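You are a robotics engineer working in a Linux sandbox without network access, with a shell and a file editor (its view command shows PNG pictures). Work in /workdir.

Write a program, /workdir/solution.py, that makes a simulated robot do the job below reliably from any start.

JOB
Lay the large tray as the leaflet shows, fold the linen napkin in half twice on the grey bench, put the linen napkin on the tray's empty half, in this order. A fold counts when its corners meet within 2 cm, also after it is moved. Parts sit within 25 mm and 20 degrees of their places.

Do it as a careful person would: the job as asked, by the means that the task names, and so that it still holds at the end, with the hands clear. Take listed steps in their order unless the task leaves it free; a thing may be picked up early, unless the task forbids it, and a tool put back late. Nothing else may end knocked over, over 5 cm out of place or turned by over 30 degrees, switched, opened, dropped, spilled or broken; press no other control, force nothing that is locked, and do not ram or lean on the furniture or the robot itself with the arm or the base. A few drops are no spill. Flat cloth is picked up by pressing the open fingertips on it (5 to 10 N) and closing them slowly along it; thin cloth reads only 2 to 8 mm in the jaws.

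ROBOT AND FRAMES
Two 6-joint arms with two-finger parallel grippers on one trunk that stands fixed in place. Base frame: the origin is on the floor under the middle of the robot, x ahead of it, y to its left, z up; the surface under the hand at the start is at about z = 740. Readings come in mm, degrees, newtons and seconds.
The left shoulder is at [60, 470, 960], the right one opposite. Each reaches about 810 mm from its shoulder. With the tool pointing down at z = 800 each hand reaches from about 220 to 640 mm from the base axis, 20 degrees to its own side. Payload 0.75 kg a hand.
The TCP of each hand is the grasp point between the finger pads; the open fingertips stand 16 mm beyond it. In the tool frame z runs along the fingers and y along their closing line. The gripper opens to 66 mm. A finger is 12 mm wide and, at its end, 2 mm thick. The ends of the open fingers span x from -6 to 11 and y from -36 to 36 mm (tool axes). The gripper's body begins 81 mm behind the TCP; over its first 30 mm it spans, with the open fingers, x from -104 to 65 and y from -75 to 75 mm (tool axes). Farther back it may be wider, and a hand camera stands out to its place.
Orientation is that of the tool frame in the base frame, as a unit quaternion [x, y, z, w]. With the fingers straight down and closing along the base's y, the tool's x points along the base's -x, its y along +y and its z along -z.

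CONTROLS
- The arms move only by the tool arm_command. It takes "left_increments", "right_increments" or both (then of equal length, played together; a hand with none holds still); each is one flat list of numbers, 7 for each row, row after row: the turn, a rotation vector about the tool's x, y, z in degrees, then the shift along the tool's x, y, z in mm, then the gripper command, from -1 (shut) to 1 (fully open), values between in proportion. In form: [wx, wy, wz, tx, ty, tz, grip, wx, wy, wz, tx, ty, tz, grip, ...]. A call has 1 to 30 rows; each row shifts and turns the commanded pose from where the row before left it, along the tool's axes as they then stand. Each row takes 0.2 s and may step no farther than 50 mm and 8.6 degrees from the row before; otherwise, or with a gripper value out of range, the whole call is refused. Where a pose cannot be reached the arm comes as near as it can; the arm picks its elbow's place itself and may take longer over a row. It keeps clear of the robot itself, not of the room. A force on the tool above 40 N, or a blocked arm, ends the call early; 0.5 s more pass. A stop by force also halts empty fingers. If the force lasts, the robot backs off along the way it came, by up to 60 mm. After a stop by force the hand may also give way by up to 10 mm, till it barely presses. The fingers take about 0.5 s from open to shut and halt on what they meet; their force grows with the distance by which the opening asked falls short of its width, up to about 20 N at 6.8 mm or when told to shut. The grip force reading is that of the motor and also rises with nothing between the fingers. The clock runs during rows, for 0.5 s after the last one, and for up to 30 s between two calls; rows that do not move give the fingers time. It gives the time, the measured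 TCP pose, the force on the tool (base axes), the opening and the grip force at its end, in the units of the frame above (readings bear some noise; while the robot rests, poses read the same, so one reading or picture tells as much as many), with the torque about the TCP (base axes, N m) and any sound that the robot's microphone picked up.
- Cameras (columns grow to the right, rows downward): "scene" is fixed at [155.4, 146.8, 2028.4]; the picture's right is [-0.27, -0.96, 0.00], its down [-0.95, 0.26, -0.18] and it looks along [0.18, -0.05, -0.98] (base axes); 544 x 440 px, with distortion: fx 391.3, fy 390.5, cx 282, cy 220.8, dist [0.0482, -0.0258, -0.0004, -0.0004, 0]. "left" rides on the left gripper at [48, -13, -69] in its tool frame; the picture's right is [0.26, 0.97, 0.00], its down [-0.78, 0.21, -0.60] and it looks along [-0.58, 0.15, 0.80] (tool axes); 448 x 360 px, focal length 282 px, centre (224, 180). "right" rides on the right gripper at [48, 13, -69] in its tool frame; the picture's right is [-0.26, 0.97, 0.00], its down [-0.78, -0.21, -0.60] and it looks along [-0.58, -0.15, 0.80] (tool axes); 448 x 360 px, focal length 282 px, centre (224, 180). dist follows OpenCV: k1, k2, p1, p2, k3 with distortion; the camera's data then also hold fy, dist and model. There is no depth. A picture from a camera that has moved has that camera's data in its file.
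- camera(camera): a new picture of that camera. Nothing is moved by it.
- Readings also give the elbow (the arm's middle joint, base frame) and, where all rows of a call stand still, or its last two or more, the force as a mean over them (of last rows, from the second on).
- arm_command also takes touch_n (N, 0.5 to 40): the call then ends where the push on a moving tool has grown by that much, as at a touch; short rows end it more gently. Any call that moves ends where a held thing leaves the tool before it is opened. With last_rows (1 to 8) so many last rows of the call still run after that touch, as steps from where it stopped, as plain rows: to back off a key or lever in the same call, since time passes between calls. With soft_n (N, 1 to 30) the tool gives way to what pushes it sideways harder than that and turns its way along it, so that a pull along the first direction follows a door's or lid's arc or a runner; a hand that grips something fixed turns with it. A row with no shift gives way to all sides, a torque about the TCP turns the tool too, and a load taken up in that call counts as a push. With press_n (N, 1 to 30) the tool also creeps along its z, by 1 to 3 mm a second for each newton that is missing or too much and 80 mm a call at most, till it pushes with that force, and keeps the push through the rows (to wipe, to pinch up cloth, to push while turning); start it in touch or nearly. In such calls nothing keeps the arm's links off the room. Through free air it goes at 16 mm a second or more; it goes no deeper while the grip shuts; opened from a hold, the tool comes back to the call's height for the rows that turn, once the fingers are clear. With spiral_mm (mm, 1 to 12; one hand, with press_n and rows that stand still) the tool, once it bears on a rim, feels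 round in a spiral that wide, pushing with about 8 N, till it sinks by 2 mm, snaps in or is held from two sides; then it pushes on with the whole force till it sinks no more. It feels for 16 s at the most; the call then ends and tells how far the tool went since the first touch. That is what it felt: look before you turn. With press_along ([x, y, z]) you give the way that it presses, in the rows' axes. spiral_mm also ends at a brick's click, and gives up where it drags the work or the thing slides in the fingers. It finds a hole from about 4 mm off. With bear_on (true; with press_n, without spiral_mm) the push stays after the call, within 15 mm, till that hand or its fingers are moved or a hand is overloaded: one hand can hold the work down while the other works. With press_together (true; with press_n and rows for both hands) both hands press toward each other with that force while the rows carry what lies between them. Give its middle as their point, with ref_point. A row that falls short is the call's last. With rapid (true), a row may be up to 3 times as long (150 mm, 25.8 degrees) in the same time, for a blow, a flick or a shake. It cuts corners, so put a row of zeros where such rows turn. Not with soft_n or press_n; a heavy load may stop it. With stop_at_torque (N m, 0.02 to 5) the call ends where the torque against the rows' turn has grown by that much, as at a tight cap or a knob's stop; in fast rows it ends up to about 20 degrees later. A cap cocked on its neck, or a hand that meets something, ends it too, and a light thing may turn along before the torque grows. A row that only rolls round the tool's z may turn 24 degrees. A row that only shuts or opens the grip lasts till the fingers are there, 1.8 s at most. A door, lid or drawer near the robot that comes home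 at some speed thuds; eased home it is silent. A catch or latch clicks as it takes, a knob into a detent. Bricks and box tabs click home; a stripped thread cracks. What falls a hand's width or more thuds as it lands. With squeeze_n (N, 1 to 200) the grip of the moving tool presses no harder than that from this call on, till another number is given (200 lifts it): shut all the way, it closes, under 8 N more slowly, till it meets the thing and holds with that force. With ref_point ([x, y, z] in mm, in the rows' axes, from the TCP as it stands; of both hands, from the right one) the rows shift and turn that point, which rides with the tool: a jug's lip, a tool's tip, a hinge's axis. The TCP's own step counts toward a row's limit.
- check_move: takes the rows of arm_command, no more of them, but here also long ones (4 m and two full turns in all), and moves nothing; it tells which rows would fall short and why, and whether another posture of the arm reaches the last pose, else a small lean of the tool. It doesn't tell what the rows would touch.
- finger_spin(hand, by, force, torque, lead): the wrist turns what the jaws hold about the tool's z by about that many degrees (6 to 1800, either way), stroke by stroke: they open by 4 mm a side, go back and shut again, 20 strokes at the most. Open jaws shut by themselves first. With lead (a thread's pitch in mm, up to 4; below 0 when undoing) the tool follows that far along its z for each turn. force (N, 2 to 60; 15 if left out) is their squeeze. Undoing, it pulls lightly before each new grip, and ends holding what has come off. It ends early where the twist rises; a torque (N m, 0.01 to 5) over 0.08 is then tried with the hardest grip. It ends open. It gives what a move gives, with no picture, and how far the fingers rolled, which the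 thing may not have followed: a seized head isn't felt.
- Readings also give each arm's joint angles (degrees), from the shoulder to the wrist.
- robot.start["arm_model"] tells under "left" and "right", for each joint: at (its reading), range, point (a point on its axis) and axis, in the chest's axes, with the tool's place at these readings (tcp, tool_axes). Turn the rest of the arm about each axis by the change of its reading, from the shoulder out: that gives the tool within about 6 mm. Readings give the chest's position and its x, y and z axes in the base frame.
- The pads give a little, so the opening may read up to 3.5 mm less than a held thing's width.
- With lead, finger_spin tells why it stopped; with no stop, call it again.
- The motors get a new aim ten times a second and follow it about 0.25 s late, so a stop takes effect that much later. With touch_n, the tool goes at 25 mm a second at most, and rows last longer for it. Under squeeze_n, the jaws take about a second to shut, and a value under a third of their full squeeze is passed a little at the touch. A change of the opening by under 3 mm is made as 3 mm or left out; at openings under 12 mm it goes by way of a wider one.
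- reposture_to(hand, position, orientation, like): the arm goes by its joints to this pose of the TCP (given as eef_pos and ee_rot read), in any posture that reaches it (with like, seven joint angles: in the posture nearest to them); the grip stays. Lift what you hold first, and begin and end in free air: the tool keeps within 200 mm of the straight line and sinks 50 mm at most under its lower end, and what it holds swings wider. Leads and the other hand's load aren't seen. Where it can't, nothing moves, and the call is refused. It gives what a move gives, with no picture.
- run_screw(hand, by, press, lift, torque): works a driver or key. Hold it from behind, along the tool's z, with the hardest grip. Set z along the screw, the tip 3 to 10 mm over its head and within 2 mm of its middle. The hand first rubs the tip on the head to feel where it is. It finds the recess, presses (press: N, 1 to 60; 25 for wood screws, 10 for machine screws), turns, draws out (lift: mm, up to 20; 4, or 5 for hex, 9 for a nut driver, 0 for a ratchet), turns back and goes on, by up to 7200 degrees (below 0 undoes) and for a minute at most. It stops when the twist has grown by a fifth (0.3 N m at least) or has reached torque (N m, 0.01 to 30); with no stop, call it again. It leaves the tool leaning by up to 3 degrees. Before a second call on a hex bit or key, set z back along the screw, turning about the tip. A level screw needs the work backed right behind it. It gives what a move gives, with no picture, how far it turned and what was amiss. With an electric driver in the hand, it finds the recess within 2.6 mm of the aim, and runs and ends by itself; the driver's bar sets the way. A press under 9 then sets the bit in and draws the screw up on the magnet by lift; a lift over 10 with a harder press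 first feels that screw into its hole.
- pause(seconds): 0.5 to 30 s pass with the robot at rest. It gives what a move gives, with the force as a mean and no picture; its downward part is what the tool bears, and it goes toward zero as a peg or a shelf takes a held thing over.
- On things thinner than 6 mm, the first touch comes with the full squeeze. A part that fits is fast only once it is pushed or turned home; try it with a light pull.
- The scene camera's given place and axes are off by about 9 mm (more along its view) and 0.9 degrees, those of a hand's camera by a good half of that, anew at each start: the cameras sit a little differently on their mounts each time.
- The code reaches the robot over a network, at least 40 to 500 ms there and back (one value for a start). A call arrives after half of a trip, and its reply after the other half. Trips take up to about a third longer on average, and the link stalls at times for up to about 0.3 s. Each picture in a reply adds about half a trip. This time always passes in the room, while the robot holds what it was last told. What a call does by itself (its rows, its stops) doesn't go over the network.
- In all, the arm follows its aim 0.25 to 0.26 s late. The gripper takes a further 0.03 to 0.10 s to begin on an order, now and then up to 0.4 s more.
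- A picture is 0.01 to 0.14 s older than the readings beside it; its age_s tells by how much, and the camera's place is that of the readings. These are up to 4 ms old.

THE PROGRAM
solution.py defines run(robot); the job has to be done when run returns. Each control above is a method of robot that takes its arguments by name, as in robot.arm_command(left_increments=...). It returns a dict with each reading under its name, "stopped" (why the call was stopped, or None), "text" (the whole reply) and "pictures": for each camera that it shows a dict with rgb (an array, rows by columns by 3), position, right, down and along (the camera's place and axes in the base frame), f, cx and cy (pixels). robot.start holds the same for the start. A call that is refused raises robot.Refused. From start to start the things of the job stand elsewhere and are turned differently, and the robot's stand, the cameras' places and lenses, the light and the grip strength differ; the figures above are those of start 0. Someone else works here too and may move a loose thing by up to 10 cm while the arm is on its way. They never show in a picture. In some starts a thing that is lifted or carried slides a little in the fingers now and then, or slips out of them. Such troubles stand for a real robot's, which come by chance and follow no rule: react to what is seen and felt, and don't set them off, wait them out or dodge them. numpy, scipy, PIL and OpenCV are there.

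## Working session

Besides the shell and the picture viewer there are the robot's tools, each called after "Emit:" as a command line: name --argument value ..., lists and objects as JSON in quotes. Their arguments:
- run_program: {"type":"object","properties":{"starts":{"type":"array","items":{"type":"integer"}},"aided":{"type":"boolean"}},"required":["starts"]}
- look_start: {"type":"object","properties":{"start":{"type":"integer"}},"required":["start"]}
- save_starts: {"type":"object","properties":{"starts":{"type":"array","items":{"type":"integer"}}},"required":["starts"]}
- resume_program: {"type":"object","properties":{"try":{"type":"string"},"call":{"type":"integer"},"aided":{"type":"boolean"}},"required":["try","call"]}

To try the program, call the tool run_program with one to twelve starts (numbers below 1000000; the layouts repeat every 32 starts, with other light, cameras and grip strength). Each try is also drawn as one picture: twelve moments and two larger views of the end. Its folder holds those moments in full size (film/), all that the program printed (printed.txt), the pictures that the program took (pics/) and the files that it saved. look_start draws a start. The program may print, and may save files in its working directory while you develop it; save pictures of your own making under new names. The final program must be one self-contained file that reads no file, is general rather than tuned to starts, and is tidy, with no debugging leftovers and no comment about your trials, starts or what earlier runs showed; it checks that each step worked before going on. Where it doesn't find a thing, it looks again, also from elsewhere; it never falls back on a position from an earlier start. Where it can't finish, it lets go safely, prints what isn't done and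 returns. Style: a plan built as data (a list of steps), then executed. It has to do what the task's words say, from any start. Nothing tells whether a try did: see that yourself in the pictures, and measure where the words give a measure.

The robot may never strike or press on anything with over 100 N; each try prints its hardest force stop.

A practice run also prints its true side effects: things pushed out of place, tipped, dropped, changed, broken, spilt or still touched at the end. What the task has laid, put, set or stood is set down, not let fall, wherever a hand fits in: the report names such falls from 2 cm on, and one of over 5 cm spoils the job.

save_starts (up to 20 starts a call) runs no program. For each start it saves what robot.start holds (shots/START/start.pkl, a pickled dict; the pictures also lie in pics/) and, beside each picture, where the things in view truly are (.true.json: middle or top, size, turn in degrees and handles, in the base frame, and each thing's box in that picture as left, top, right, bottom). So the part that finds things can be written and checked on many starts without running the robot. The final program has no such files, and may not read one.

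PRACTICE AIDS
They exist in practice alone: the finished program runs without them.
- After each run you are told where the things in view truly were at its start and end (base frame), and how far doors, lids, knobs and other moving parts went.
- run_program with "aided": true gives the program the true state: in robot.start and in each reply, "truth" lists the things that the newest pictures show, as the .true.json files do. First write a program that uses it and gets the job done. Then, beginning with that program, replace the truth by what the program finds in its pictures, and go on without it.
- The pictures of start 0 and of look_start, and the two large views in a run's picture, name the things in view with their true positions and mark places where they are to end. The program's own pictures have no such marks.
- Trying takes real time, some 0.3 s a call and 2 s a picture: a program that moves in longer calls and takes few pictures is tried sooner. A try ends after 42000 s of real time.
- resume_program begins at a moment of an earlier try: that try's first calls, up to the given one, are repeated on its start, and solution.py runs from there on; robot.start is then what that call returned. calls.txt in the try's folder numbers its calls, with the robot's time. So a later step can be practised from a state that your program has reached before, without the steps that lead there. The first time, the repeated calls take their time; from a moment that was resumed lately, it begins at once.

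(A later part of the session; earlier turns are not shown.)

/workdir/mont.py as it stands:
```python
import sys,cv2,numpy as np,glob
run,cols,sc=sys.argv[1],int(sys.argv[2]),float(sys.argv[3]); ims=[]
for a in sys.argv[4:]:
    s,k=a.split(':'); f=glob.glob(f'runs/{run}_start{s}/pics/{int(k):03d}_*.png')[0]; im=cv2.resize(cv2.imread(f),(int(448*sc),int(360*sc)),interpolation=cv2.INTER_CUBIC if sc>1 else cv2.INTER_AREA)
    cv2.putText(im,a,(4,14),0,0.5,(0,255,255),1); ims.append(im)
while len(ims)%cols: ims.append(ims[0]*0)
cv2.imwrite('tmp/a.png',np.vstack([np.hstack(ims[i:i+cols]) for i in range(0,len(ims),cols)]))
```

View /workdir/tmp/a.png

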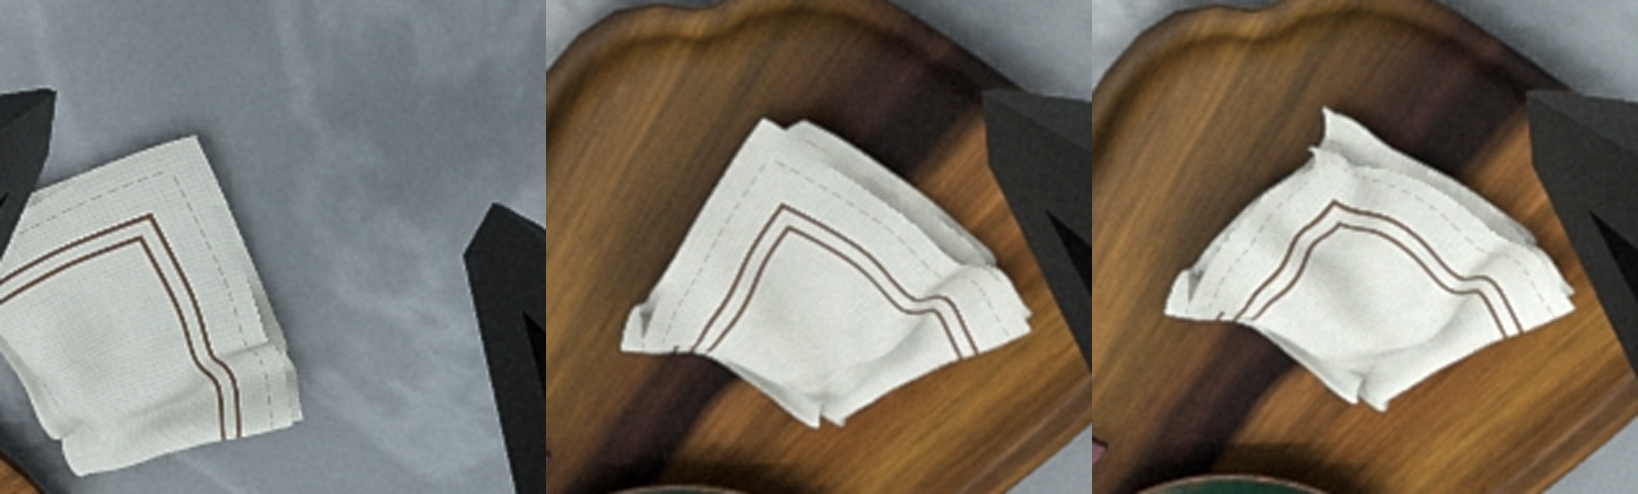

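Emit:
run_program --starts '[2012,2013,2014,2015,2016,2017,2018,2019,2020,2021,2022,2023]'

```text
start 2012: the program ran to its end; ended at 599 s after 215 calls; force stops 0; side effects: none; picture: runs/095_start2012/film.png
truly, at the start (base frame, mm): green saucer middle [328.0, 126.0, 751.0], turned -98.0 degrees; green cup middle [603.0, 158.0, 771.0], turned -79.0 degrees; sugar sachet middle [577.0, -363.0, 781.0], turned -101.0 degrees; linen napkin middle [380.0, -147.0, 740.0], its own corners [[217.0, -34.0, 740.0], [267.0, -310.0, 740.0], [543.0, -260.0, 740.0], [493.0, 16.0, 740.0]], 100% lying open; grey bench top [560.0, -250.0, 740.0], turned -90.0 degrees; tray's empty half top [390.0, -432.0, 748.0], turned -90.0 degrees; large wooden tray middle [390.0, -515.0, 748.0], turned -90.0 degrees; sugar holder middle [577.0, -363.0, 752.0], turned -101.0 degrees
truly, at the end (base frame, mm): green saucer middle [426.0, -597.0, 759.0], turned -126.0 degrees; green cup middle [414.0, -599.0, 786.0], turned -172.0 degrees; sugar sachet middle [307.0, -598.0, 750.0], turned 0.0 degrees; linen napkin middle [404.0, -437.0, 754.0], its own corners [[348.0, -384.0, 748.0], [351.0, -385.0, 749.0], [350.0, -387.0, 749.0], [343.0, -392.0, 749.0]], 15% lying open; grey bench top [560.0, -250.0, 740.0], turned -90.0 degrees; tray's empty half top [390.0, -432.0, 748.0], turned -90.0 degrees; large wooden tray middle [390.0, -515.0, 748.0], turned -90.0 degrees
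truly, parts that move: microwave power dial turns from 0 (shut) to 180 (open) degrees: 180 at the start, 180 to 180 on the way, 180 at the end; microwave timer dial turns from 0 (shut) to 300 (open) degrees: 0 at the start, 0 to 0 on the way, 0 at the end

start 2013: the program ran to its end; ended at 541 s after 223 calls; force stops 0; side effects: none; picture: runs/095_start2013/film.png
truly, at the start (base frame, mm): green saucer middle [389.0, 297.0, 751.0], turned -164.0 degrees; green cup middle [696.0, 301.0, 771.0], turned -11.0 degrees; sugar sachet middle [626.0, -126.0, 781.0], turned -81.0 degrees; linen napkin middle [450.0, 50.0, 740.0], its own corners [[305.0, 185.0, 740.0], [315.0, -95.0, 740.0], [595.0, -85.0, 740.0], [585.0, 195.0, 740.0]], 100% lying open; grey bench top [610.0, -50.0, 740.0], turned -90.0 degrees; tray's empty half top [440.0, -232.0, 748.0], turned -90.0 degrees; large wooden tray middle [440.0, -315.0, 748.0], turned -90.0 degrees; sugar holder middle [626.0, -126.0, 752.0], turned -81.0 degrees
truly, at the end (base frame, mm): green saucer middle [482.0, -397.0, 759.0], turned -171.0 degrees; green cup middle [466.0, -398.0, 786.0], turned 173.0 degrees; sugar sachet middle [362.0, -400.0, 750.0], turned 180.0 degrees; linen napkin middle [441.0, -224.0, 753.0], its own corners [[376.0, -169.0, 748.0], [390.0, -167.0, 748.0], [384.0, -169.0, 748.0], [378.0, -175.0, 749.0]], 15% lying open; grey bench top [610.0, -50.0, 740.0], turned -90.0 degrees; tray's empty half top [440.0, -232.0, 748.0], turned -90.0 degrees; large wooden tray middle [440.0, -315.0, 748.0], turned -90.0 degrees

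start 2014: the program ran to its end; ended at 609 s after 241 calls; force stops 0; side effects: none; picture: runs/095_start2014/film.png
truly, at the start (base frame, mm): green saucer middle [427.0, 341.0, 751.0], turned -86.0 degrees; green cup middle [699.0, 207.0, 771.0], turned -133.0 degrees; sugar sachet middle [628.0, -217.0, 781.0], turned -108.0 degrees; linen napkin middle [392.0, 39.0, 740.0], its own corners [[250.0, 177.0, 740.0], [254.0, -103.0, 740.0], [534.0, -99.0, 740.0], [530.0, 181.0, 740.0]], 100% lying open; grey bench top [610.0, -50.0, 740.0], turned -90.0 degrees; tray's empty half top [440.0, -232.0, 748.0], turned -90.0 degrees; brass finial middle [450.0, -1040.0, 775.0], turned -90.0 degrees
truly, at the end (base frame, mm): green saucer middle [475.0, -400.0, 759.0], turned -84.0 degrees; green cup middle [463.0, -401.0, 786.0], turned 177.0 degrees; sugar sachet middle [361.0, -400.0, 750.0], turned 180.0 degrees; linen napkin middle [439.0, -232.0, 753.0], its own corners [[394.0, -158.0, 748.0], [393.0, -165.0, 750.0], [389.0, -160.0, 749.0], [397.0, -165.0, 749.0]], 15% lying open; grey bench top [610.0, -50.0, 740.0], turned -90.0 degrees; tray's empty half top [440.0, -232.0, 748.0], turned -90.0 degrees; large wooden tray middle [440.0, -315.0, 748.0], turned -90.0 degrees

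start 2015: the program ran to its end; ended at 636 s after 286 calls; force stops 0; side effects: none; picture: runs/095_start2015/film.png
truly, at the start (base frame, mm): green saucer middle [371.0, 301.0, 751.0], turned 179.0 degrees; green cup middle [647.0, 220.0, 771.0], turned -91.0 degrees; sugar sachet middle [625.0, -353.0, 781.0], turned -64.0 degrees; linen napkin middle [490.0, -47.0, 740.0], its own corners [[343.0, 85.0, 740.0], [358.0, -194.0, 740.0], [637.0, -179.0, 740.0], [622.0, 100.0, 740.0]], 100% lying open; grey bench top [610.0, -150.0, 740.0], turned -90.0 degrees; tray's empty half top [440.0, -332.0, 748.0], turned -90.0 degrees; large wooden tray middle [440.0, -415.0, 748.0], turned -90.0 degrees; sugar holder middle [625.0, -353.0, 752.0], turned -64.0 degrees; leaflet middle [821.0, -405.0, 873.0], turned -78.0 degrees
truly, at the end (base frame, mm): green saucer middle [477.0, -503.0, 759.0], turned -144.0 degrees; green cup middle [467.0, -503.0, 787.0], turned -176.0 degrees; sugar sachet middle [362.0, -502.0, 750.0], turned 0.0 degrees; linen napkin middle [433.0, -334.0, 753.0], its own corners [[384.0, -283.0, 748.0], [387.0, -311.0, 759.0], [387.0, -310.0, 752.0], [394.0, -304.0, 749.0]], 13% lying open; grey bench top [610.0, -150.0, 740.0], turned -90.0 degrees; tray's empty half top [440.0, -332.0, 748.0], turned -90.0 degrees; large wooden tray middle [440.0, -415.0, 748.0], turned -90.0 degrees
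The napkin's corners are not seen to meet.

start 2016: the program ran to its end; ended at 607 s after 272 calls; force stops 0; side effects: none; picture: runs/095_start2016/film.png
truly, at the start (base frame, mm): green saucer middle [326.0, 265.0, 751.0], turned -85.0 degrees; green cup middle [639.0, 252.0, 771.0], turned 117.0 degrees; sugar sachet middle [567.0, -303.0, 781.0], turned -78.0 degrees; linen napkin middle [400.0, -50.0, 740.0], its own corners [[255.0, 85.0, 740.0], [265.0, -195.0, 740.0], [545.0, -185.0, 740.0], [535.0, 95.0, 740.0]], 100% lying open; grey bench top [560.0, -150.0, 740.0], turned -90.0 degrees; tray's empty half top [390.0, -332.0, 748.0], turned -90.0 degrees; large wooden tray middle [390.0, -415.0, 748.0], turned -90.0 degrees; sugar holder middle [567.0, -303.0, 752.0], turned -78.0 degrees
truly, at the end (base frame, mm): green saucer middle [425.0, -499.0, 759.0], turned -85.0 degrees; green cup middle [406.0, -499.0, 786.0], turned -172.0 degrees; sugar sachet middle [311.0, -499.0, 750.0], turned 0.0 degrees; linen napkin middle [392.0, -330.0, 753.0], its own corners [[335.0, -274.0, 748.0], [345.0, -281.0, 762.0], [344.0, -274.0, 760.0], [339.0, -278.0, 760.0]], 14% lying open; grey bench top [560.0, -150.0, 740.0], turned -90.0 degrees; tray's empty half top [390.0, -332.0, 748.0], turned -90.0 degrees; large wooden tray middle [390.0, -415.0, 748.0], turned -90.0 degrees

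start 2017: the program ran to its end; ended at 572 s after 241 calls; force stops 0; side effects: none; picture: runs/095_start2017/film.png
truly, at the start (base frame, mm): green saucer middle [337.0, 254.0, 751.0], turned -117.0 degrees; green cup middle [594.0, 213.0, 771.0], turned 32.0 degrees; sugar sachet middle [635.0, -357.0, 781.0], turned -95.0 degrees; linen napkin middle [450.0, -50.0, 740.0], its own corners [[305.0, 85.0, 740.0], [315.0, -195.0, 740.0], [595.0, -185.0, 740.0], [585.0, 95.0, 740.0]], 100% lying open; grey bench top [610.0, -150.0, 740.0], turned -90.0 degrees; tray's empty half top [440.0, -332.0, 748.0], turned -90.0 degrees; large wooden tray middle [440.0, -415.0, 748.0], turned -90.0 degrees; sugar holder middle [635.0, -357.0, 752.0], turned -95.0 degrees; leaflet middle [806.0, -377.0, 873.0], turned -96.0 degrees
truly, at the end (base frame, mm): green saucer middle [476.0, -497.0, 759.0], turned -120.0 degrees; green cup middle [462.0, -499.0, 786.0], turned 180.0 degrees; sugar sachet middle [359.0, -504.0, 750.0], turned -180.0 degrees; linen napkin middle [437.0, -331.0, 754.0], its own corners [[381.0, -272.0, 748.0], [378.0, -281.0, 769.0], [378.0, -275.0, 762.0], [376.0, -282.0, 762.0]], 16% lying open; grey bench top [610.0, -150.0, 740.0], turned -90.0 degrees; tray's empty half top [440.0, -332.0, 748.0], turned -90.0 degrees; large wooden tray middle [440.0, -415.0, 748.0], turned -90.0 degrees

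start 2018: the program ran to its end; ended at 490 s after 215 calls; force stops 0; side effects: none; picture: runs/095_start2018/film.png
truly, at the start (base frame, mm): green saucer middle [366.0, 304.0, 751.0], turned -102.0 degrees; green cup middle [646.0, 289.0, 771.0], turned 149.0 degrees; sugar sachet middle [629.0, -267.0, 781.0], turned -84.0 degrees; linen napkin middle [450.0, 50.0, 740.0], its own corners [[305.0, 185.0, 740.0], [315.0, -95.0, 740.0], [595.0, -85.0, 740.0], [585.0, 195.0, 740.0]], 100% lying open; grey bench top [610.0, -50.0, 740.0], turned -90.0 degrees; tray's empty half top [440.0, -232.0, 748.0], turned -90.0 degrees; microwave power dial middle [600.0, 927.0, 1104.0], turned to 180.0 degrees (shut 0.0, open 180.0); microwave timer dial middle [600.0, 927.0, 1007.0], turned to 0.0 degrees (shut 0.0, open 300.0)
truly, at the end (base frame, mm): green saucer middle [475.0, -398.0, 759.0], turned -100.0 degrees; green cup middle [463.0, -400.0, 786.0], turned -178.0 degrees; sugar sachet middle [358.0, -402.0, 750.0], turned -180.0 degrees; linen napkin middle [436.0, -226.0, 753.0], its own corners [[377.0, -162.0, 753.0], [375.0, -168.0, 754.0], [377.0, -164.0, 753.0], [375.0, -174.0, 752.0]], 17% lying open; grey bench top [610.0, -50.0, 740.0], turned -90.0 degrees; tray's empty half top [440.0, -232.0, 748.0], turned -90.0 degrees; large wooden tray middle [440.0, -315.0, 748.0], turned -90.0 degrees
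truly, parts that move: microwave power dial turns from 0 (shut) to 180 (open) degrees: 180 at the start, 180 to 180 on the way, 180 at the end; microwave timer dial turns from 0 (shut) to 300 (open) degrees: 0 at the start, 0 to 0 on the way, 0 at the end

start 2019: the program ran to its end; ended at 592 s after 248 calls; force stops 0; side effects: none; picture: runs/095_start2019/film.png
truly, at the start (base frame, mm): green saucer middle [417.0, 437.0, 751.0], turned 99.0 degrees; green cup middle [656.0, 191.0, 771.0], turned 133.0 degrees; sugar sachet middle [572.0, -59.0, 781.0], turned -113.0 degrees; linen napkin middle [343.0, 234.0, 740.0], its own corners [[204.0, 375.0, 740.0], [202.0, 95.0, 740.0], [482.0, 93.0, 740.0], [484.0, 373.0, 740.0]], 100% lying open; grey bench top [560.0, 100.0, 740.0], turned -90.0 degrees; tray's empty half top [390.0, -82.0, 748.0], turned -90.0 degrees; large wooden tray middle [390.0, -165.0, 748.0], turned -90.0 degrees; sugar holder middle [572.0, -59.0, 752.0], turned -113.0 degrees
truly, at the end (base frame, mm): green saucer middle [427.0, -253.0, 759.0], turned 99.0 degrees; green cup middle [417.0, -250.0, 787.0], turned 172.0 degrees; sugar sachet middle [310.0, -259.0, 750.0], turned -173.0 degrees; linen napkin middle [393.0, -68.0, 753.0], its own corners [[339.0, -2.0, 748.0], [344.0, -17.0, 750.0], [334.0, -28.0, 748.0], [343.0, -14.0, 754.0]], 16% lying open; grey bench top [560.0, 100.0, 740.0], turned -90.0 degrees; tray's empty half top [390.0, -82.0, 748.0], turned -90.0 degrees

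start 2020: the program ran to its end; ended at 508 s after 200 calls; force stops 0; side effects: none; picture: runs/095_start2020/film.png
truly, at the start (base frame, mm): green saucer middle [359.0, 208.0, 751.0], turned -117.0 degrees; green cup middle [550.0, 223.0, 771.0], turned -72.0 degrees; sugar sachet middle [649.0, -346.0, 781.0], turned -92.0 degrees; linen napkin middle [481.0, -106.0, 740.0], its own corners [[335.0, 28.0, 740.0], [347.0, -252.0, 740.0], [627.0, -240.0, 740.0], [615.0, 40.0, 740.0]], 100% lying open; grey bench top [610.0, -200.0, 740.0], turned -90.0 degrees; tray's empty half top [440.0, -382.0, 748.0], turned -90.0 degrees; large wooden tray middle [440.0, -465.0, 748.0], turned -90.0 degrees; sugar holder middle [649.0, -346.0, 752.0], turned -92.0 degrees; leaflet middle [792.0, -407.0, 873.0], turned -87.0 degrees
truly, at the end (base frame, mm): green saucer middle [478.0, -547.0, 759.0], turned -117.0 degrees; green cup middle [466.0, -549.0, 786.0], turned -174.0 degrees; sugar sachet middle [359.0, -550.0, 750.0], turned -1.0 degrees; linen napkin middle [443.0, -379.0, 753.0], its own corners [[399.0, -303.0, 758.0], [405.0, -312.0, 759.0], [403.0, -305.0, 758.0], [398.0, -308.0, 758.0]], 16% lying open; grey bench top [610.0, -200.0, 740.0], turned -90.0 degrees; tray's empty half top [440.0, -382.0, 748.0], turned -90.0 degrees; large wooden tray middle [440.0, -465.0, 748.0], turned -90.0 degrees

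start 2021: the program ran to its end; ended at 567 s after 226 calls; force stops 0; side effects: none; picture: runs/095_start2021/film.png
truly, at the start (base frame, mm): green saucer middle [366.0, 333.0, 751.0], turned 16.0 degrees; green cup middle [634.0, 200.0, 771.0], turned 46.0 degrees; sugar sachet middle [580.0, -113.0, 781.0], turned -66.0 degrees; linen napkin middle [400.0, 0.0, 740.0], its own corners [[255.0, 135.0, 740.0], [265.0, -145.0, 740.0], [545.0, -135.0, 740.0], [535.0, 145.0, 740.0]], 100% lying open; grey bench top [560.0, -100.0, 740.0], turned -90.0 degrees; tray's empty half top [390.0, -282.0, 748.0], turned -90.0 degrees; large wooden tray middle [390.0, -365.0, 748.0], turned -90.0 degrees; sugar holder middle [580.0, -113.0, 752.0], turned -66.0 degrees
truly, at the end (base frame, mm): green saucer middle [427.0, -449.0, 759.0], turned 15.0 degrees; green cup middle [417.0, -453.0, 787.0], turned -177.0 degrees; sugar sachet middle [309.0, -447.0, 750.0], turned 0.0 degrees; linen napkin middle [383.0, -276.0, 753.0], its own corners [[339.0, -207.0, 749.0], [330.0, -217.0, 749.0], [331.0, -212.0, 748.0], [333.0, -217.0, 748.0]], 16% lying open; grey bench top [560.0, -100.0, 740.0], turned -90.0 degrees; tray's empty half top [390.0, -282.0, 748.0], turned -90.0 degrees; large wooden tray middle [390.0, -365.0, 748.0], turned -90.0 degrees

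start 2022: the program ran to its end; ended at 502 s after 186 calls; force stops 0; side effects: none; picture: runs/095_start2022/film.png
truly, at the start (base frame, mm): green saucer middle [329.0, 146.0, 751.0], turned 71.0 degrees; green cup middle [638.0, 179.0, 771.0], turned -68.0 degrees; sugar sachet middle [625.0, -276.0, 781.0], turned -76.0 degrees; linen napkin middle [450.0, -100.0, 740.0], its own corners [[305.0, 35.0, 740.0], [315.0, -245.0, 740.0], [595.0, -235.0, 740.0], [585.0, 45.0, 740.0]], 100% lying open; grey bench top [610.0, -200.0, 740.0], turned -90.0 degrees; tray's empty half top [440.0, -382.0, 748.0], turned -90.0 degrees; large wooden tray middle [440.0, -465.0, 748.0], turned -90.0 degrees; sugar holder middle [625.0, -276.0, 752.0], turned -76.0 degrees
truly, at the end (base frame, mm): green saucer middle [479.0, -547.0, 759.0], turned 42.0 degrees; green cup middle [461.0, -549.0, 786.0], turned 172.0 degrees; sugar sachet middle [360.0, -555.0, 750.0], turned -180.0 degrees; linen napkin middle [452.0, -381.0, 752.0], its own corners [[395.0, -316.0, 748.0], [393.0, -328.0, 752.0], [389.0, -323.0, 752.0], [397.0, -322.0, 749.0]], 16% lying open; grey bench top [610.0, -200.0, 740.0], turned -90.0 degrees; tray's empty half top [440.0, -382.0, 748.0], turned -90.0 degrees; large wooden tray middle [440.0, -465.0, 748.0], turned -90.0 degrees

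start 2023: the program ran to its end; ended at 503 s after 212 calls; force stops 0; side effects: none; picture: runs/095_start2023/film.png
truly, at the start (base frame, mm): green saucer middle [338.0, 184.0, 751.0], turned -86.0 degrees; green cup middle [524.0, 92.0, 771.0], turned -37.0 degrees; sugar sachet middle [629.0, -354.0, 781.0], turned -80.0 degrees; linen napkin middle [450.0, -150.0, 740.0], its own corners [[305.0, -15.0, 740.0], [315.0, -295.0, 740.0], [595.0, -285.0, 740.0], [585.0, -5.0, 740.0]], 100% lying open; grey bench top [610.0, -250.0, 740.0], turned -90.0 degrees; tray's empty half top [440.0, -432.0, 748.0], turned -90.0 degrees; microwave timer dial middle [600.0, 727.0, 1007.0], turned to 0.0 degrees (shut 0.0, open 300.0); large wooden tray middle [440.0, -515.0, 748.0], turned -90.0 degrees; sugar holder middle [629.0, -354.0, 752.0], turned -80.0 degrees; leaflet middle [781.0, -471.0, 873.0], turned -86.0 degrees
truly, at the end (base frame, mm): green saucer middle [476.0, -601.0, 759.0], turned -116.0 degrees; green cup middle [462.0, -600.0, 786.0], turned -179.0 degrees; sugar sachet middle [359.0, -602.0, 750.0], turned 0.0 degrees; linen napkin middle [440.0, -427.0, 753.0], its own corners [[375.0, -375.0, 748.0], [371.0, -378.0, 751.0], [363.0, -374.0, 748.0], [368.0, -383.0, 750.0]], 17% lying open; grey bench top [610.0, -250.0, 740.0], turned -90.0 degrees; tray's empty half top [440.0, -432.0, 748.0], turned -90.0 degrees; large wooden tray middle [440.0, -515.0, 748.0], turned -90.0 degrees
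truly, parts that move: microwave timer dial turns from 0 (shut) to 300 (open) degrees: 0 at the start, 0 to 0 on the way, 0 at the end
```

```bash
cd /workdir && cat > judge95.py <<'E'
import numpy as np, itertools
D={
2012:[[348,-384,748],[351,-385,749],[350,-387,749],[343,-392,749]],
2013:[[376,-169,748],[390,-167,748],[384,-169,748],[378,-175,749]],
2014:[[394,-158,748],[393,-165,750],[389,-160,749],[397,-165,749]],
2015:[[384,-283,748],[387,-311,759],[387,-310,752],[394,-304,749]],
2016:[[335,-274,748],[345,-281,762],[344,-274,760],[339,-278,760]],
2017:[[381,-272,748],[378,-281,769],[378,-275,762],[376,-282,762]],
2018:[[377,-162,753],[375,-168,754],[377,-164,753],[375,-174,752]],
2019:[[339,-2,748],[344,-17,750],[334,-28,748],[343,-14,754]],
2020:[[399,-303,758],[405,-312,759],[403,-305,758],[398,-308,758]],
2021:[[339,-207,749],[330,-217,749],[331,-212,748],[333,-217,748]],
2022:[[395,-316,748],[393,-328,752],[389,-323,752],[397,-322,749]],
2023:[[375,-375,748],[371,-378,751],[363,-374,748],[368,-383,750]],
}
for k,co in D.items():
    co=np.array(co,float)
    print(k,'spread %.1f'%max(np.linalg.norm(a-b) for a,b in itertools.combinations(co,2)),'flat %.1f'%max(np.linalg.norm((a-b)[:2]) for a,b in itertools.combinations(co,2)))
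E
python3 judge95.py
for s in 2015 2017 2019 2016; do echo $s $(ls runs/095_start$s/pics/*.png | tail -24 | sed 's/.*\///;s/.png//'); done
```

```text
2012 spread 10.6 flat 10.6
2013 spread 14.5 flat 14.4
2014 spread 9.4 flat 9.4
2015 spread 30.2 flat 28.2
2016 spread 18.6 flat 12.2
2017 spread 23.0 flat 11.2
2018 spread 12.2 flat 12.2
2019 spread 26.5 flat 26.5
2020 spread 10.9 flat 10.8
2021 spread 13.5 flat 13.5
2022 spread 12.8 flat 12.2
2023 spread 12.0 flat 12.0
2015 138_right 141_right 153_right 156_right 158_right 162_left 163_right 185_right 187_right 190_left 191_right 222_right 225_left 243_left 263_left 281_left 300_left 303_right 305_right 307_right 320_right 322_right 324_right 326_right
2017 156_right 168_right 170_right 173_right 176_left 177_right 196_right 198_right 202_left 205_right 209_left 210_right 227_right 230_left 249_left 252_right 254_right 256_right 258_right 261_right 273_right 276_right 278_right 280_right
2019 137_right 139_right 141_right 144_right 157_right 159_right 163_left 166_left 167_right 185_right 188_right 191_left 192_right 210_right 213_left 231_left 234_right 238_left 241_right 253_right 256_left 280_left 284_right 286_right
2016 149_right 162_right 164_right 166_right 170_left 171_right 191_right 193_right 197_left 198_right 217_right 221_left 240_left 259_left 279_left 282_right 285_right 287_right 289_right 291_right 305_right 307_right 309_right 311_right
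```

```bash
cd /workdir && python3 mont.py 095 6 0.66 2015:187 2015:222 2015:225 2015:243 2015:263 2015:281 2015:300 2015:307 2015:320 2015:322 2015:324 2015:326 2017:198 2017:227 2017:230 2017:249 2017:273 2017:276 2019:188 2019:213 2019:231 2019:253 2019:256 2019:280
```

```text
(no output)
```

View /workdir/tmp/a.png

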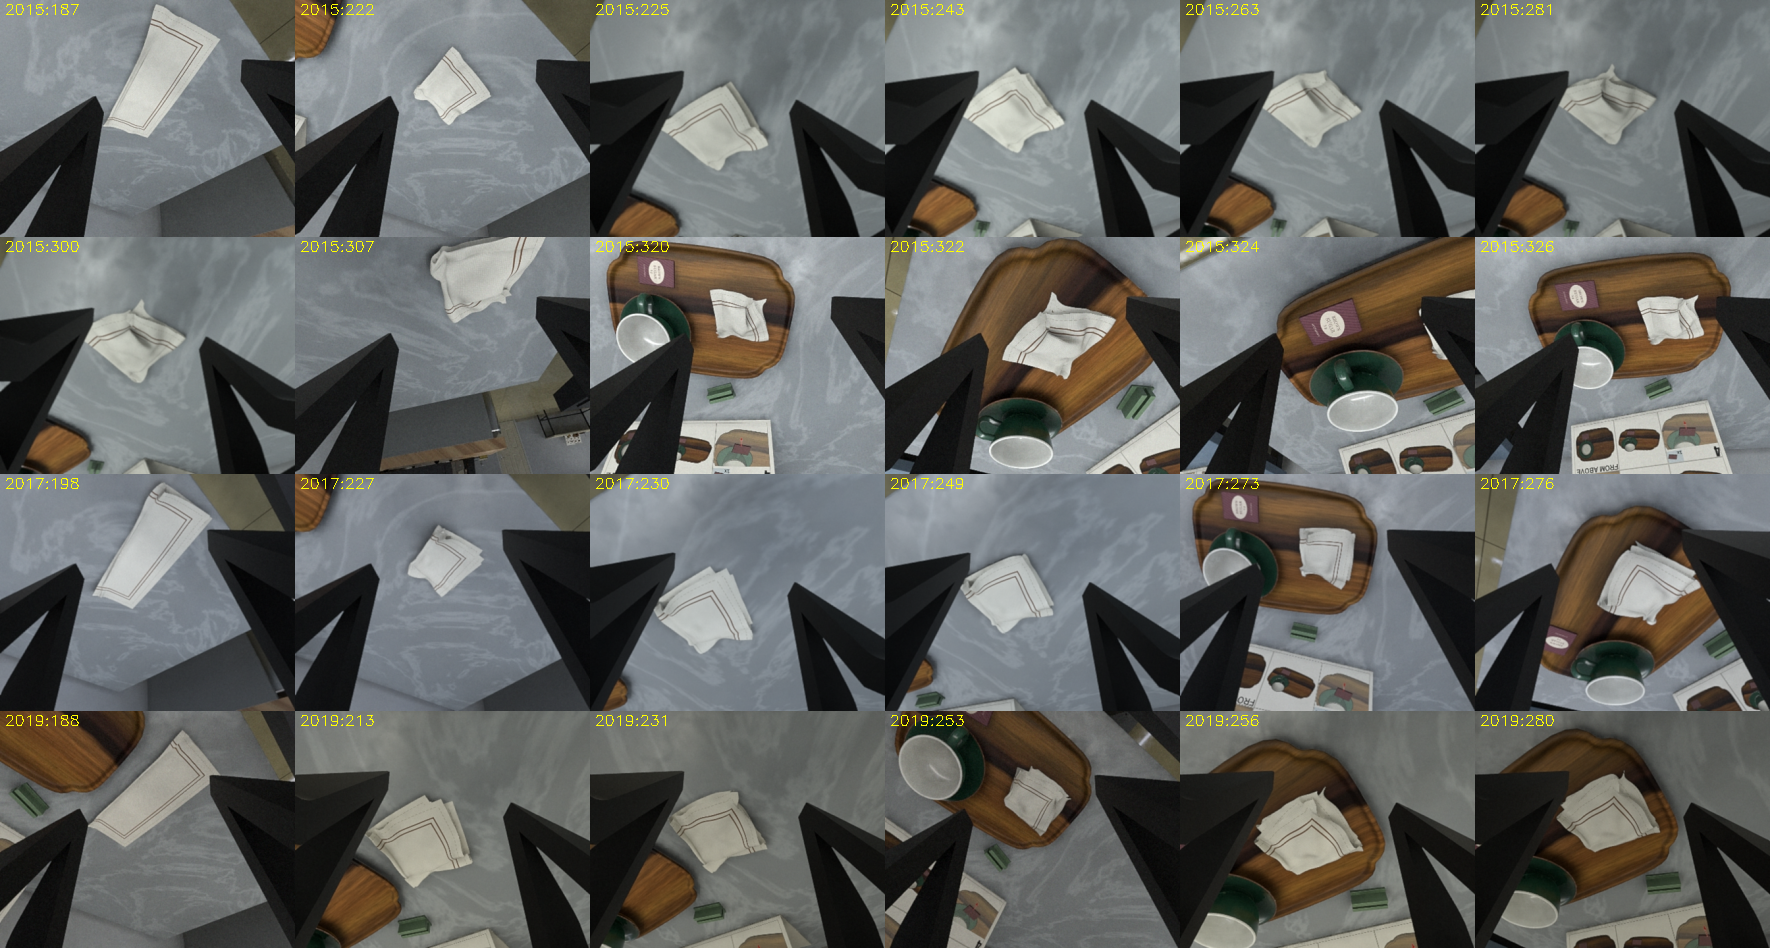

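```bash
cd /workdir && cat > zoom.py <<'E'
import sys,cv2,numpy as np,glob
cols=int(sys.argv[1]); ims=[]
for a in sys.argv[2:]:
    run,s,k=a.split(':'); f=glob.glob(f'runs/{run}_start{s}/pics/{int(k):03d}_*.png')[0]
    im=cv2.imread(f); h=cv2.cvtColor(im,cv2.COLOR_BGR2HSV)
    im=cv2.resize(im[70:210,140:300],None,fx=2.2,fy=2.2,interpolation=cv2.INTER_CUBIC)
    cv2.putText(im,a,(4,14),0,0.5,(0,255,255),1); ims.append(im)
while len(ims)%cols: ims.append(ims[0]*0)
cv2.imwrite('tmp/a.png',np.vstack([np.hstack(ims[i:i+cols]) for i in range(0,len(ims),cols)]))
E
python3 zoom.py 5 095:2015:225 095:2015:243 095:2015:263 095:2015:281 095:2015:300 095:2017:230 095:2017:249 095:2017:276 095:2016:221 095:2016:240 095:2019:213 095:2019:231 095:2019:256 095:2019:280 095:2016:259
cat src/f_zdev.py | head -120; cat res2.py; sed -n 255,295p src/c_things.py
```

```text
import pickle, traceback
np.set_printoptions(precision=1, suppress=True, linewidth=220)
LOG = []; NOTES = []; TAG = ['']; VARIANT = {}; A = np.array
def note(*a):
    NOTES.append(' '.join(str(round(float(x), 2)) if isinstance(x, (float, np.floating)) else str(x).replace('np.float64', '') for x in a))
def thing(truth, name):
    return next((t for t in truth or [] if t['name'] == name), None)
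def _picture(self, name):
    r = self.robot.camera(camera=name); pic = r['pictures'][name]; self.truth = r.get('truth')
    LOG.append(dict(tag=TAG[0], cam=name, pic=pic, truth=self.truth, t=r.get('time_s'), scene_error=self.scene_error.copy(), arms={a.name: copy.deepcopy(a.__dict__) for a in self.arms}))
    note('pic', len(LOG) - 1, name, TAG[0], r.get('time_s'))
    return View(pic)
Rig.picture = _picture
def snap(rig, tag, *cams):
    TAG[0] = tag
    for c in cams: rig.picture(c)
    TAG[0] = ''
def show(rig, tag, *arms):
    for a in arms:
        note(f"{tag} {a.name[0]} t={rig.reply['time_s']} pos {a.pose[0]} lag {a.aim[0] - a.reading[0]} {turn_of(a.aim[1] @ a.reading[1].T)} F {a.force} w {a.width} g {rig.reply[a.name + '_finger_force']} stop {rig.reply['stopped']}")
def dev(main):
    def run(robot):
        try: main(robot)
        except Exception: NOTES.append(traceback.format_exc()); print('CRASH', traceback.format_exc()[-300:])
        pickle.dump(LOG, open('log.pkl', 'wb')); pickle.dump(CALLS, open('calls.pkl', 'wb')); open('notes.txt', 'w').write('\n'.join(NOTES) + '\n')
    return run
def cloth(rig, tag=''):
    t = thing(rig.truth, 'linen napkin')
    if t:
        c = np.array(t['own_corners']); note('  napkin', tag, c.astype(int).tolist(), t['top_z'], t['lies_open'], np.array(t['corners'])[:, :2].astype(int).tolist()); return c
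NAMES = {'tray': 'large wooden tray', 'saucer': 'green saucer', 'cup': 'green cup', 'napkin': 'linen napkin'}
def true_place(truth, name):
    t = thing(truth, NAMES.get(name, name))
    if not t: return None
    c, yaw = A(t['centre']), t.get('yaw', 0.); standing = name == 'sugar sachet' and 80 < t['tilt'] < 100
    if name == 'cup': c = c - polar(yaw) * 16.5
    elif name not in ('saucer', 'napkin'): yaw += 90
    return at_height(c, 740 if standing or name == 'napkin' else t['foot_top_z'][0]), yaw, standing
def report(table, th):
    p = true_place(table.rig.truth, th.name)
    if p: note('ERR', th.name, th.centre - p[0], round(wrap(th.yaw - p[1], th.symmetry)) if th.name not in ('saucer', 'napkin') else '')
    if th.name == 'napkin': cloth(table.rig, 'seen')
def note_pinch(rig, poses, before):
    for arm, pose in poses.items():
        across = pose[1][:, 1] * np.sign(pose[1][:, 1] @ (pose[0] - arm.shoulder))
        note("REL pinch", arm.name[0], "level", *[round(np.degrees(p[1][:, 1] @ across * p[1][2, 1]), 1) for p in (before[arm], arm.pose)], "shift", *[round((tip_of(p) - tip_of(pose)) @ across, 1) for p in (before[arm], arm.pose)], "z", round(tip_of(before[arm])[2] - 740, 1), "F", round(arm.force[2]), "w", arm.width, rig.reply["stopped"])
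def begin(table):
    k = int(abs(table.rig.robot.start['pictures']['scene']['position'][0] * 10)); vary(k); note('VARIANT', VARIANT)
def vary(k): pass
def PROBE(fold, rig): pass
def done(table, name):
    extra = ''
    if 'napkin' in name and 'calib' not in name:
        t = thing(table.rig.truth, 'linen napkin')
        if t:
            c = A(t['own_corners']); d = np.linalg.norm(c[:, None] - c, axis=2)
            extra = np.sort(d, 1)[:, 1].round().tolist() if table.napkin.folds == 1 else round(d.max())
    note('RESULT', name, table.rig.reply['time_s'], extra)
CALLS = []
_send = Rig.send
def _logged(self, rows, **options):
    before = {a.name: a.aim for a in self.arms}; out = _send(self, rows, **options)
    CALLS.append(dict(tag=TAG[0], options=options, reply={k: v for k, v in self.reply.items() if k not in ('pictures', 'text', 'truth')}, arms={a.name: copy.deepcopy(a.__dict__) for a in self.arms}, moved=[a.name for a in rows]))
    if out and 'touch_n' not in options: note('STOP', self.reply['time_s'], out, [(a.name, a.pose[0].round().tolist(), a.force.round().tolist()) for a in rows])
    return out
Rig.send = _logged
def true_spread(rig):
    t = thing(getattr(rig, 'truth', None), 'linen napkin')
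    return t and round(pdist(A(t['own_corners'])).max())
import sys,re
from dv import last
for r in last(sys.argv[1]):
    N=open(r+'/notes.txt').read().split('\n'); out=[]
    for l in N:
        if l.startswith('RESULT fold the napkin in half again'): out.append('F2 '+l.split()[-1])
        elif l.startswith('RESULT fold'): out.append('F1 '+l[l.find('['):].replace('.0','').replace(' ',''))
        elif l.startswith('RESULT tips'): w=l.split(); out.append(f"t{w[2].split('.')[0]}/{w[4]}")
        elif l.startswith('RESULT lifted'): out.append('>'+l.split()[-1])
        elif l.startswith('RESULT smooth'): out.append('sm'+l.split(']]')[1].split()[0].split('.')[0])
        elif l.startswith('VARIANT') and len(l)>11: out.append(re.sub(r"[^-\d,]",'',l))
        elif l.startswith('RESULT carry'): out.append('carry'+re.sub(r'\s+',' ',l[12:]))
        elif l.startswith('TROUBLE'): out.append(l)
        elif l.startswith('STOP'): out.append('STOP')
        elif l.startswith('REL pinch') and l.split(' w ')[1].startswith('0.'): out.append('miss')
    print(r.split('start')[1],*out)
            self.centre, self.yaw = at_height(corners.mean(0), self.centre[2]), heading(corners[3] - corners[1]) + 45
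        self.waist = np.median(np.where(trace.good[:, None], rim, points).reshape(4, 20, 3)[::2, 7:13], axis=1)
        note("corners", corners[:, :2].round(1).tolist(), trace.good.reshape(4, -1).sum(1))  # dev
        return trace.good.reshape(4, -1).sum(1).min() > 4 and flat.sum() > 9

    def as_seen(self, view, point):
        """Where a hand that has this view finds a point of the napkin; None if the napkin no longer lies there."""
        play = 20, 20, 3, 0.05, 0.05, 0.5
        shifted, trace = register(view, self.brightness(view), self.rim, self.tangents, 10, play)
        seen = at_height(view.origin + view.axes @ shifted.axes.T @ (point - shifted.origin), point[2])
        note("as seen", seen - point, int(trace.good.sum()), len(self.rim))  # dev
        return seen if trace.good.sum() > 9 and gap(seen, point) < 7 else None

    def open_corner(self, view, tries=2):
        """A fine grid round the open corner, and where on it there is cloth and where a stripe; None if unclear."""
        corner = self.corners[1]
        points = grid(corner, 76, 0.5, corner[2] - 1).reshape(305, 305, 3)
        rgb = sample(cv2.GaussianBlur(view.rgb, (0, 0), 0.6), view.project(points))
        white, tint = rgb.min(2), np.log((rgb[..., :1] + 4) / (rgb[..., 1:] + 4))
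        beside, shown, away = self.blocks()[0].beside(points), np.isfinite(white), gap(points, corner)
        inside, outside = shown & (beside < -8) & (away < 75), shown & (beside > 12) & (away < 54)
        if min(inside.sum(), outside.sum()) < 500 or shown[away < 34].mean() < 0.8:
            return None

        def likeness(values, percentile=50):
            ground = np.nanpercentile(values[outside], percentile)
            return (values - ground) / (np.nanmedian(values[inside]) - ground)
        lit = likeness(white, 75) > 0.5
        shaded = (likeness(white) > 0.2) & (likeness(ndimage.gaussian_filter(tint[..., 1], 1.2)) > 0.7)
        cloth = (closed(ndimage.binary_opening(lit | shaded), 9) > 0) & (away < 72)
        cloth = ndimage.binary_fill_holes(part_at(cloth, inside))
        if tries and 20 < away[cloth].min(initial=99) < 72:
            self.corners[1] = points[cloth][away[cloth].argmin()] + Z
            return self.open_corner(view, tries - 1)
        inside &= ndimage.binary_erosion(closed(lit, 15), iterations=12, border_value=1)
        if not inside.any():
            return None
        parts = ndimage.label(inside & (tint[..., 0] > np.percentile(tint[inside, 0], (50, 98)).mean()))[0]
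        return points, np.where(shown, cloth, np.nan), (parts > 0) & (np.bincount(parts.ravel())[parts] > 200)

    def tips(self, view):
```

View /workdir/tmp/a.png

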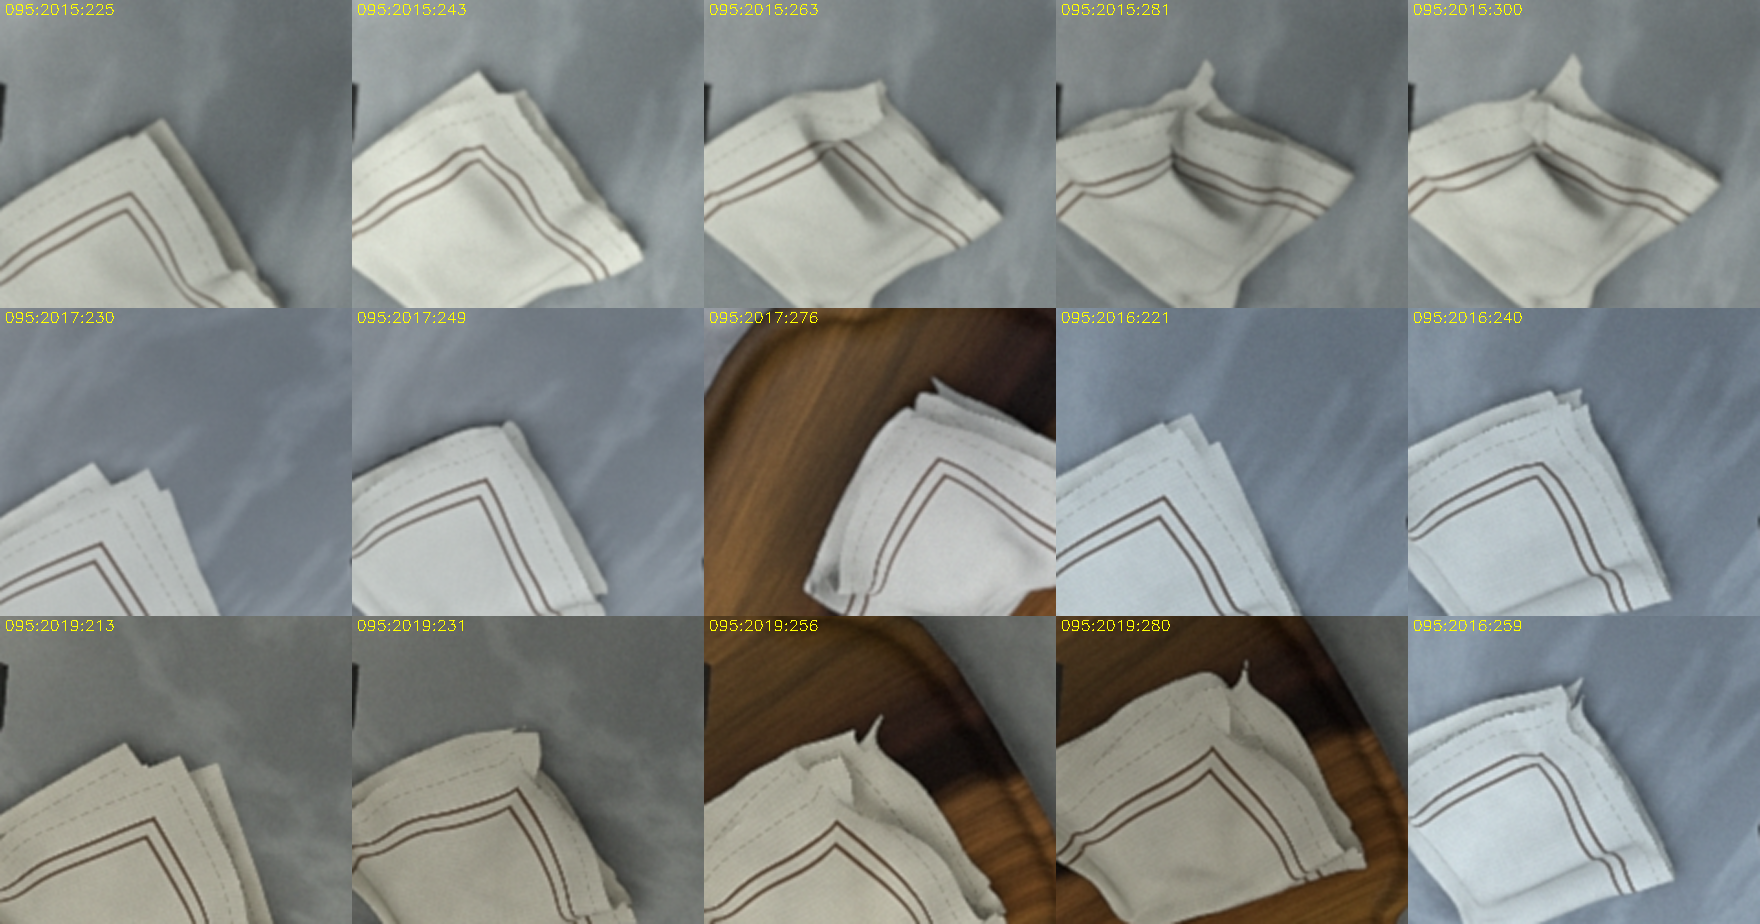

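```bash
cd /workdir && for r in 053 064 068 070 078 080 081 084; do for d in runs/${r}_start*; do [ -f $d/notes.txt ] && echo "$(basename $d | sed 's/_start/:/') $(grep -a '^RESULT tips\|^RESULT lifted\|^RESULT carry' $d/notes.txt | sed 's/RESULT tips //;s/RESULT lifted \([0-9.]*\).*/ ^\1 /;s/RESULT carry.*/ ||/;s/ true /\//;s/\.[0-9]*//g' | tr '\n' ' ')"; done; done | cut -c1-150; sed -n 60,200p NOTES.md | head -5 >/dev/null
```

```text
053:320 4/19  || 6/19 
053:321 4/15  || 4/20 
053:322 18/16 8/6  || 12/9 
053:323 2/16  || 14/18 
053:324 19/17 9/7  || 6/17 
053:325 6/15  || 11/15 
053:326 17/18 12/9  || 14/10 
053:327 16/34 19/26 2/19  || 15/15 
053:332 5/16  || 7/12 
053:333 29/26 13/9  || 12/14 
053:334 23/22 18/11 18/10  || 18/10 
053:335 
064:416 10/16  || 9/14 
064:417 20/19 11/14  || 11/15 
064:419 24/22 28/8 11/7  || 14/13 
064:421 25/22 12/10  || 18/14 
064:423 7/6  || 7/9 
064:425 3/11  || 7/9 
064:426 24/25 32/17 22/25 15/20  || 8/17 
064:427 
064:428 2/9  || 9/9 
064:429 23/21 7/9  || 8/9 
064:430 8/8  || 7/11 
064:431 4/12  || 11/11 
068:451 28/14 19/14 14/13  || 17/20 
068:455 5/5  || 5/6 
068:466 16/14 5/7  || 19/18 10/11 
068:469 14/13  || 11/15 
068:473 7/17  || 16/17 8/7 
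068:498 34/34 22/17 33/18 23/16 13/14  || 21/20 14/17 
068:501 20/22 18/18 15/12  || 18/17 
068:530 10/16  || 13/18 
068:533 8/15  || 9/16 
068:562 14/12  || 17/16 6/6 
068:565 16/15 11/16  || 7/12 
068:594 27/26 15/9  || 8/11 
070:1010 16/21 15/12  || 6/9 
070:1013 3/14  || 7/14 
070:1027 8/15  || 9/14 
070:1042 2/8  || 15/16 6/7 
070:1045 8/10  || 6/10 
070:1074 18/13 7/10  || 8/9 
070:1077 8/7  || 4/7 
070:1106 23/20 11/9  || 15/12 
070:26 25/24 13/11  || 17/14 3/11 
070:28 11/11  || 9/11 
078:1200 14/14  || 21/24  ^18  5/16 
078:1201 22/26  ^13  10/13  || 10/14 
078:1202 29/29  ^9  16/12  ^6  16/7  || 11/8 
078:1203 7/13  || 20/18  ^20  10/9 
078:1204 31/31  ^12  12/13  || 10/11 
078:1205 5/9  || 4/8 
078:1206 4/12  || 8/13 
078:1207 15/17  ^10  6/10  || 25/20  ^11  10/10 
078:1208 25/22  ^11  4/12  || 6/11 
078:1209 18/73  ^68  11/68  || 63/64  ^40  42/43  ^40  37/44  ^38  34/41  ^28  27/33 
078:1210 20/17  ^16  15/13  || 16/14 
078:1211 9/11  || 12/12 
080:1212 23/21  ^7  11/7  || 19/19  ^15  16/15 
080:1213 10/10  || 11/14 
080:1214 9/14  || 8/13 
080:1215 18/16  ^12  12/11  || 15/15 
080:1216 20/22  ^14  8/14  || 11/15 
080:1217 14/15  || 13/13 
080:1218 14/18  || 12/22 
080:1219 17/15  ^8  8/8  || 6/9 
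080:1220 5/10  || 4/11 
080:1221 8/14  || 8/14 
080:1222 26/24  ^10  13/10  || 12/11 
080:1223 12/10  || 11/16 
081:1224 7/9  || 7/8 
081:1225 5/9  || 13/13 
081:1226 10/10  || 9/17 
081:1227 13/12  || 11/9 
081:1228 27/25  ^9  8/10  || 13/16 
081:1229 28/27  ^14  11/14  || 7/12 
081:1230 11/13  || 10/13 
081:1231 26/67  ^56  24/60  ^53  24/54  ^52  12/55  || 15/67 
081:1232 18/17  ^6  8/7  || 5/8 
081:1234 28/26  ^11  14/12  || 15/14 
081:1237 17/17  ^4  3/4  || 7/7 
081:1251 17/14  ^12  10/5  || 14/10 
084:1284 25/19  ^16  14/16  || 16/18  ^12  11/13 
084:1286 5/14  || 5/12 
084:1289 16/14  ^9  8/9  || 6/10 
084:1292 9/13  || 8/12 
084:1295 37/37  ^14  16/12  ^10  12/11  || 19/16  ^8  10/9 
084:1297 12/11  || 7/9 
084:1298 7/11  || 11/10 
084:1300 13/17  || 9/12 
084:1301 4/9  || 12/11 
084:1305 27/25  ^12  8/9  || 11/15 
084:1307 41/39  ^19  18/19  ^17  18/17  ^15  62/14  ^20  37/27  || 43/27  ^23  59/26  ^25  48/25  ^26  50/25  ^26  47/25 
084:1310 7/9  || 6/10 
```

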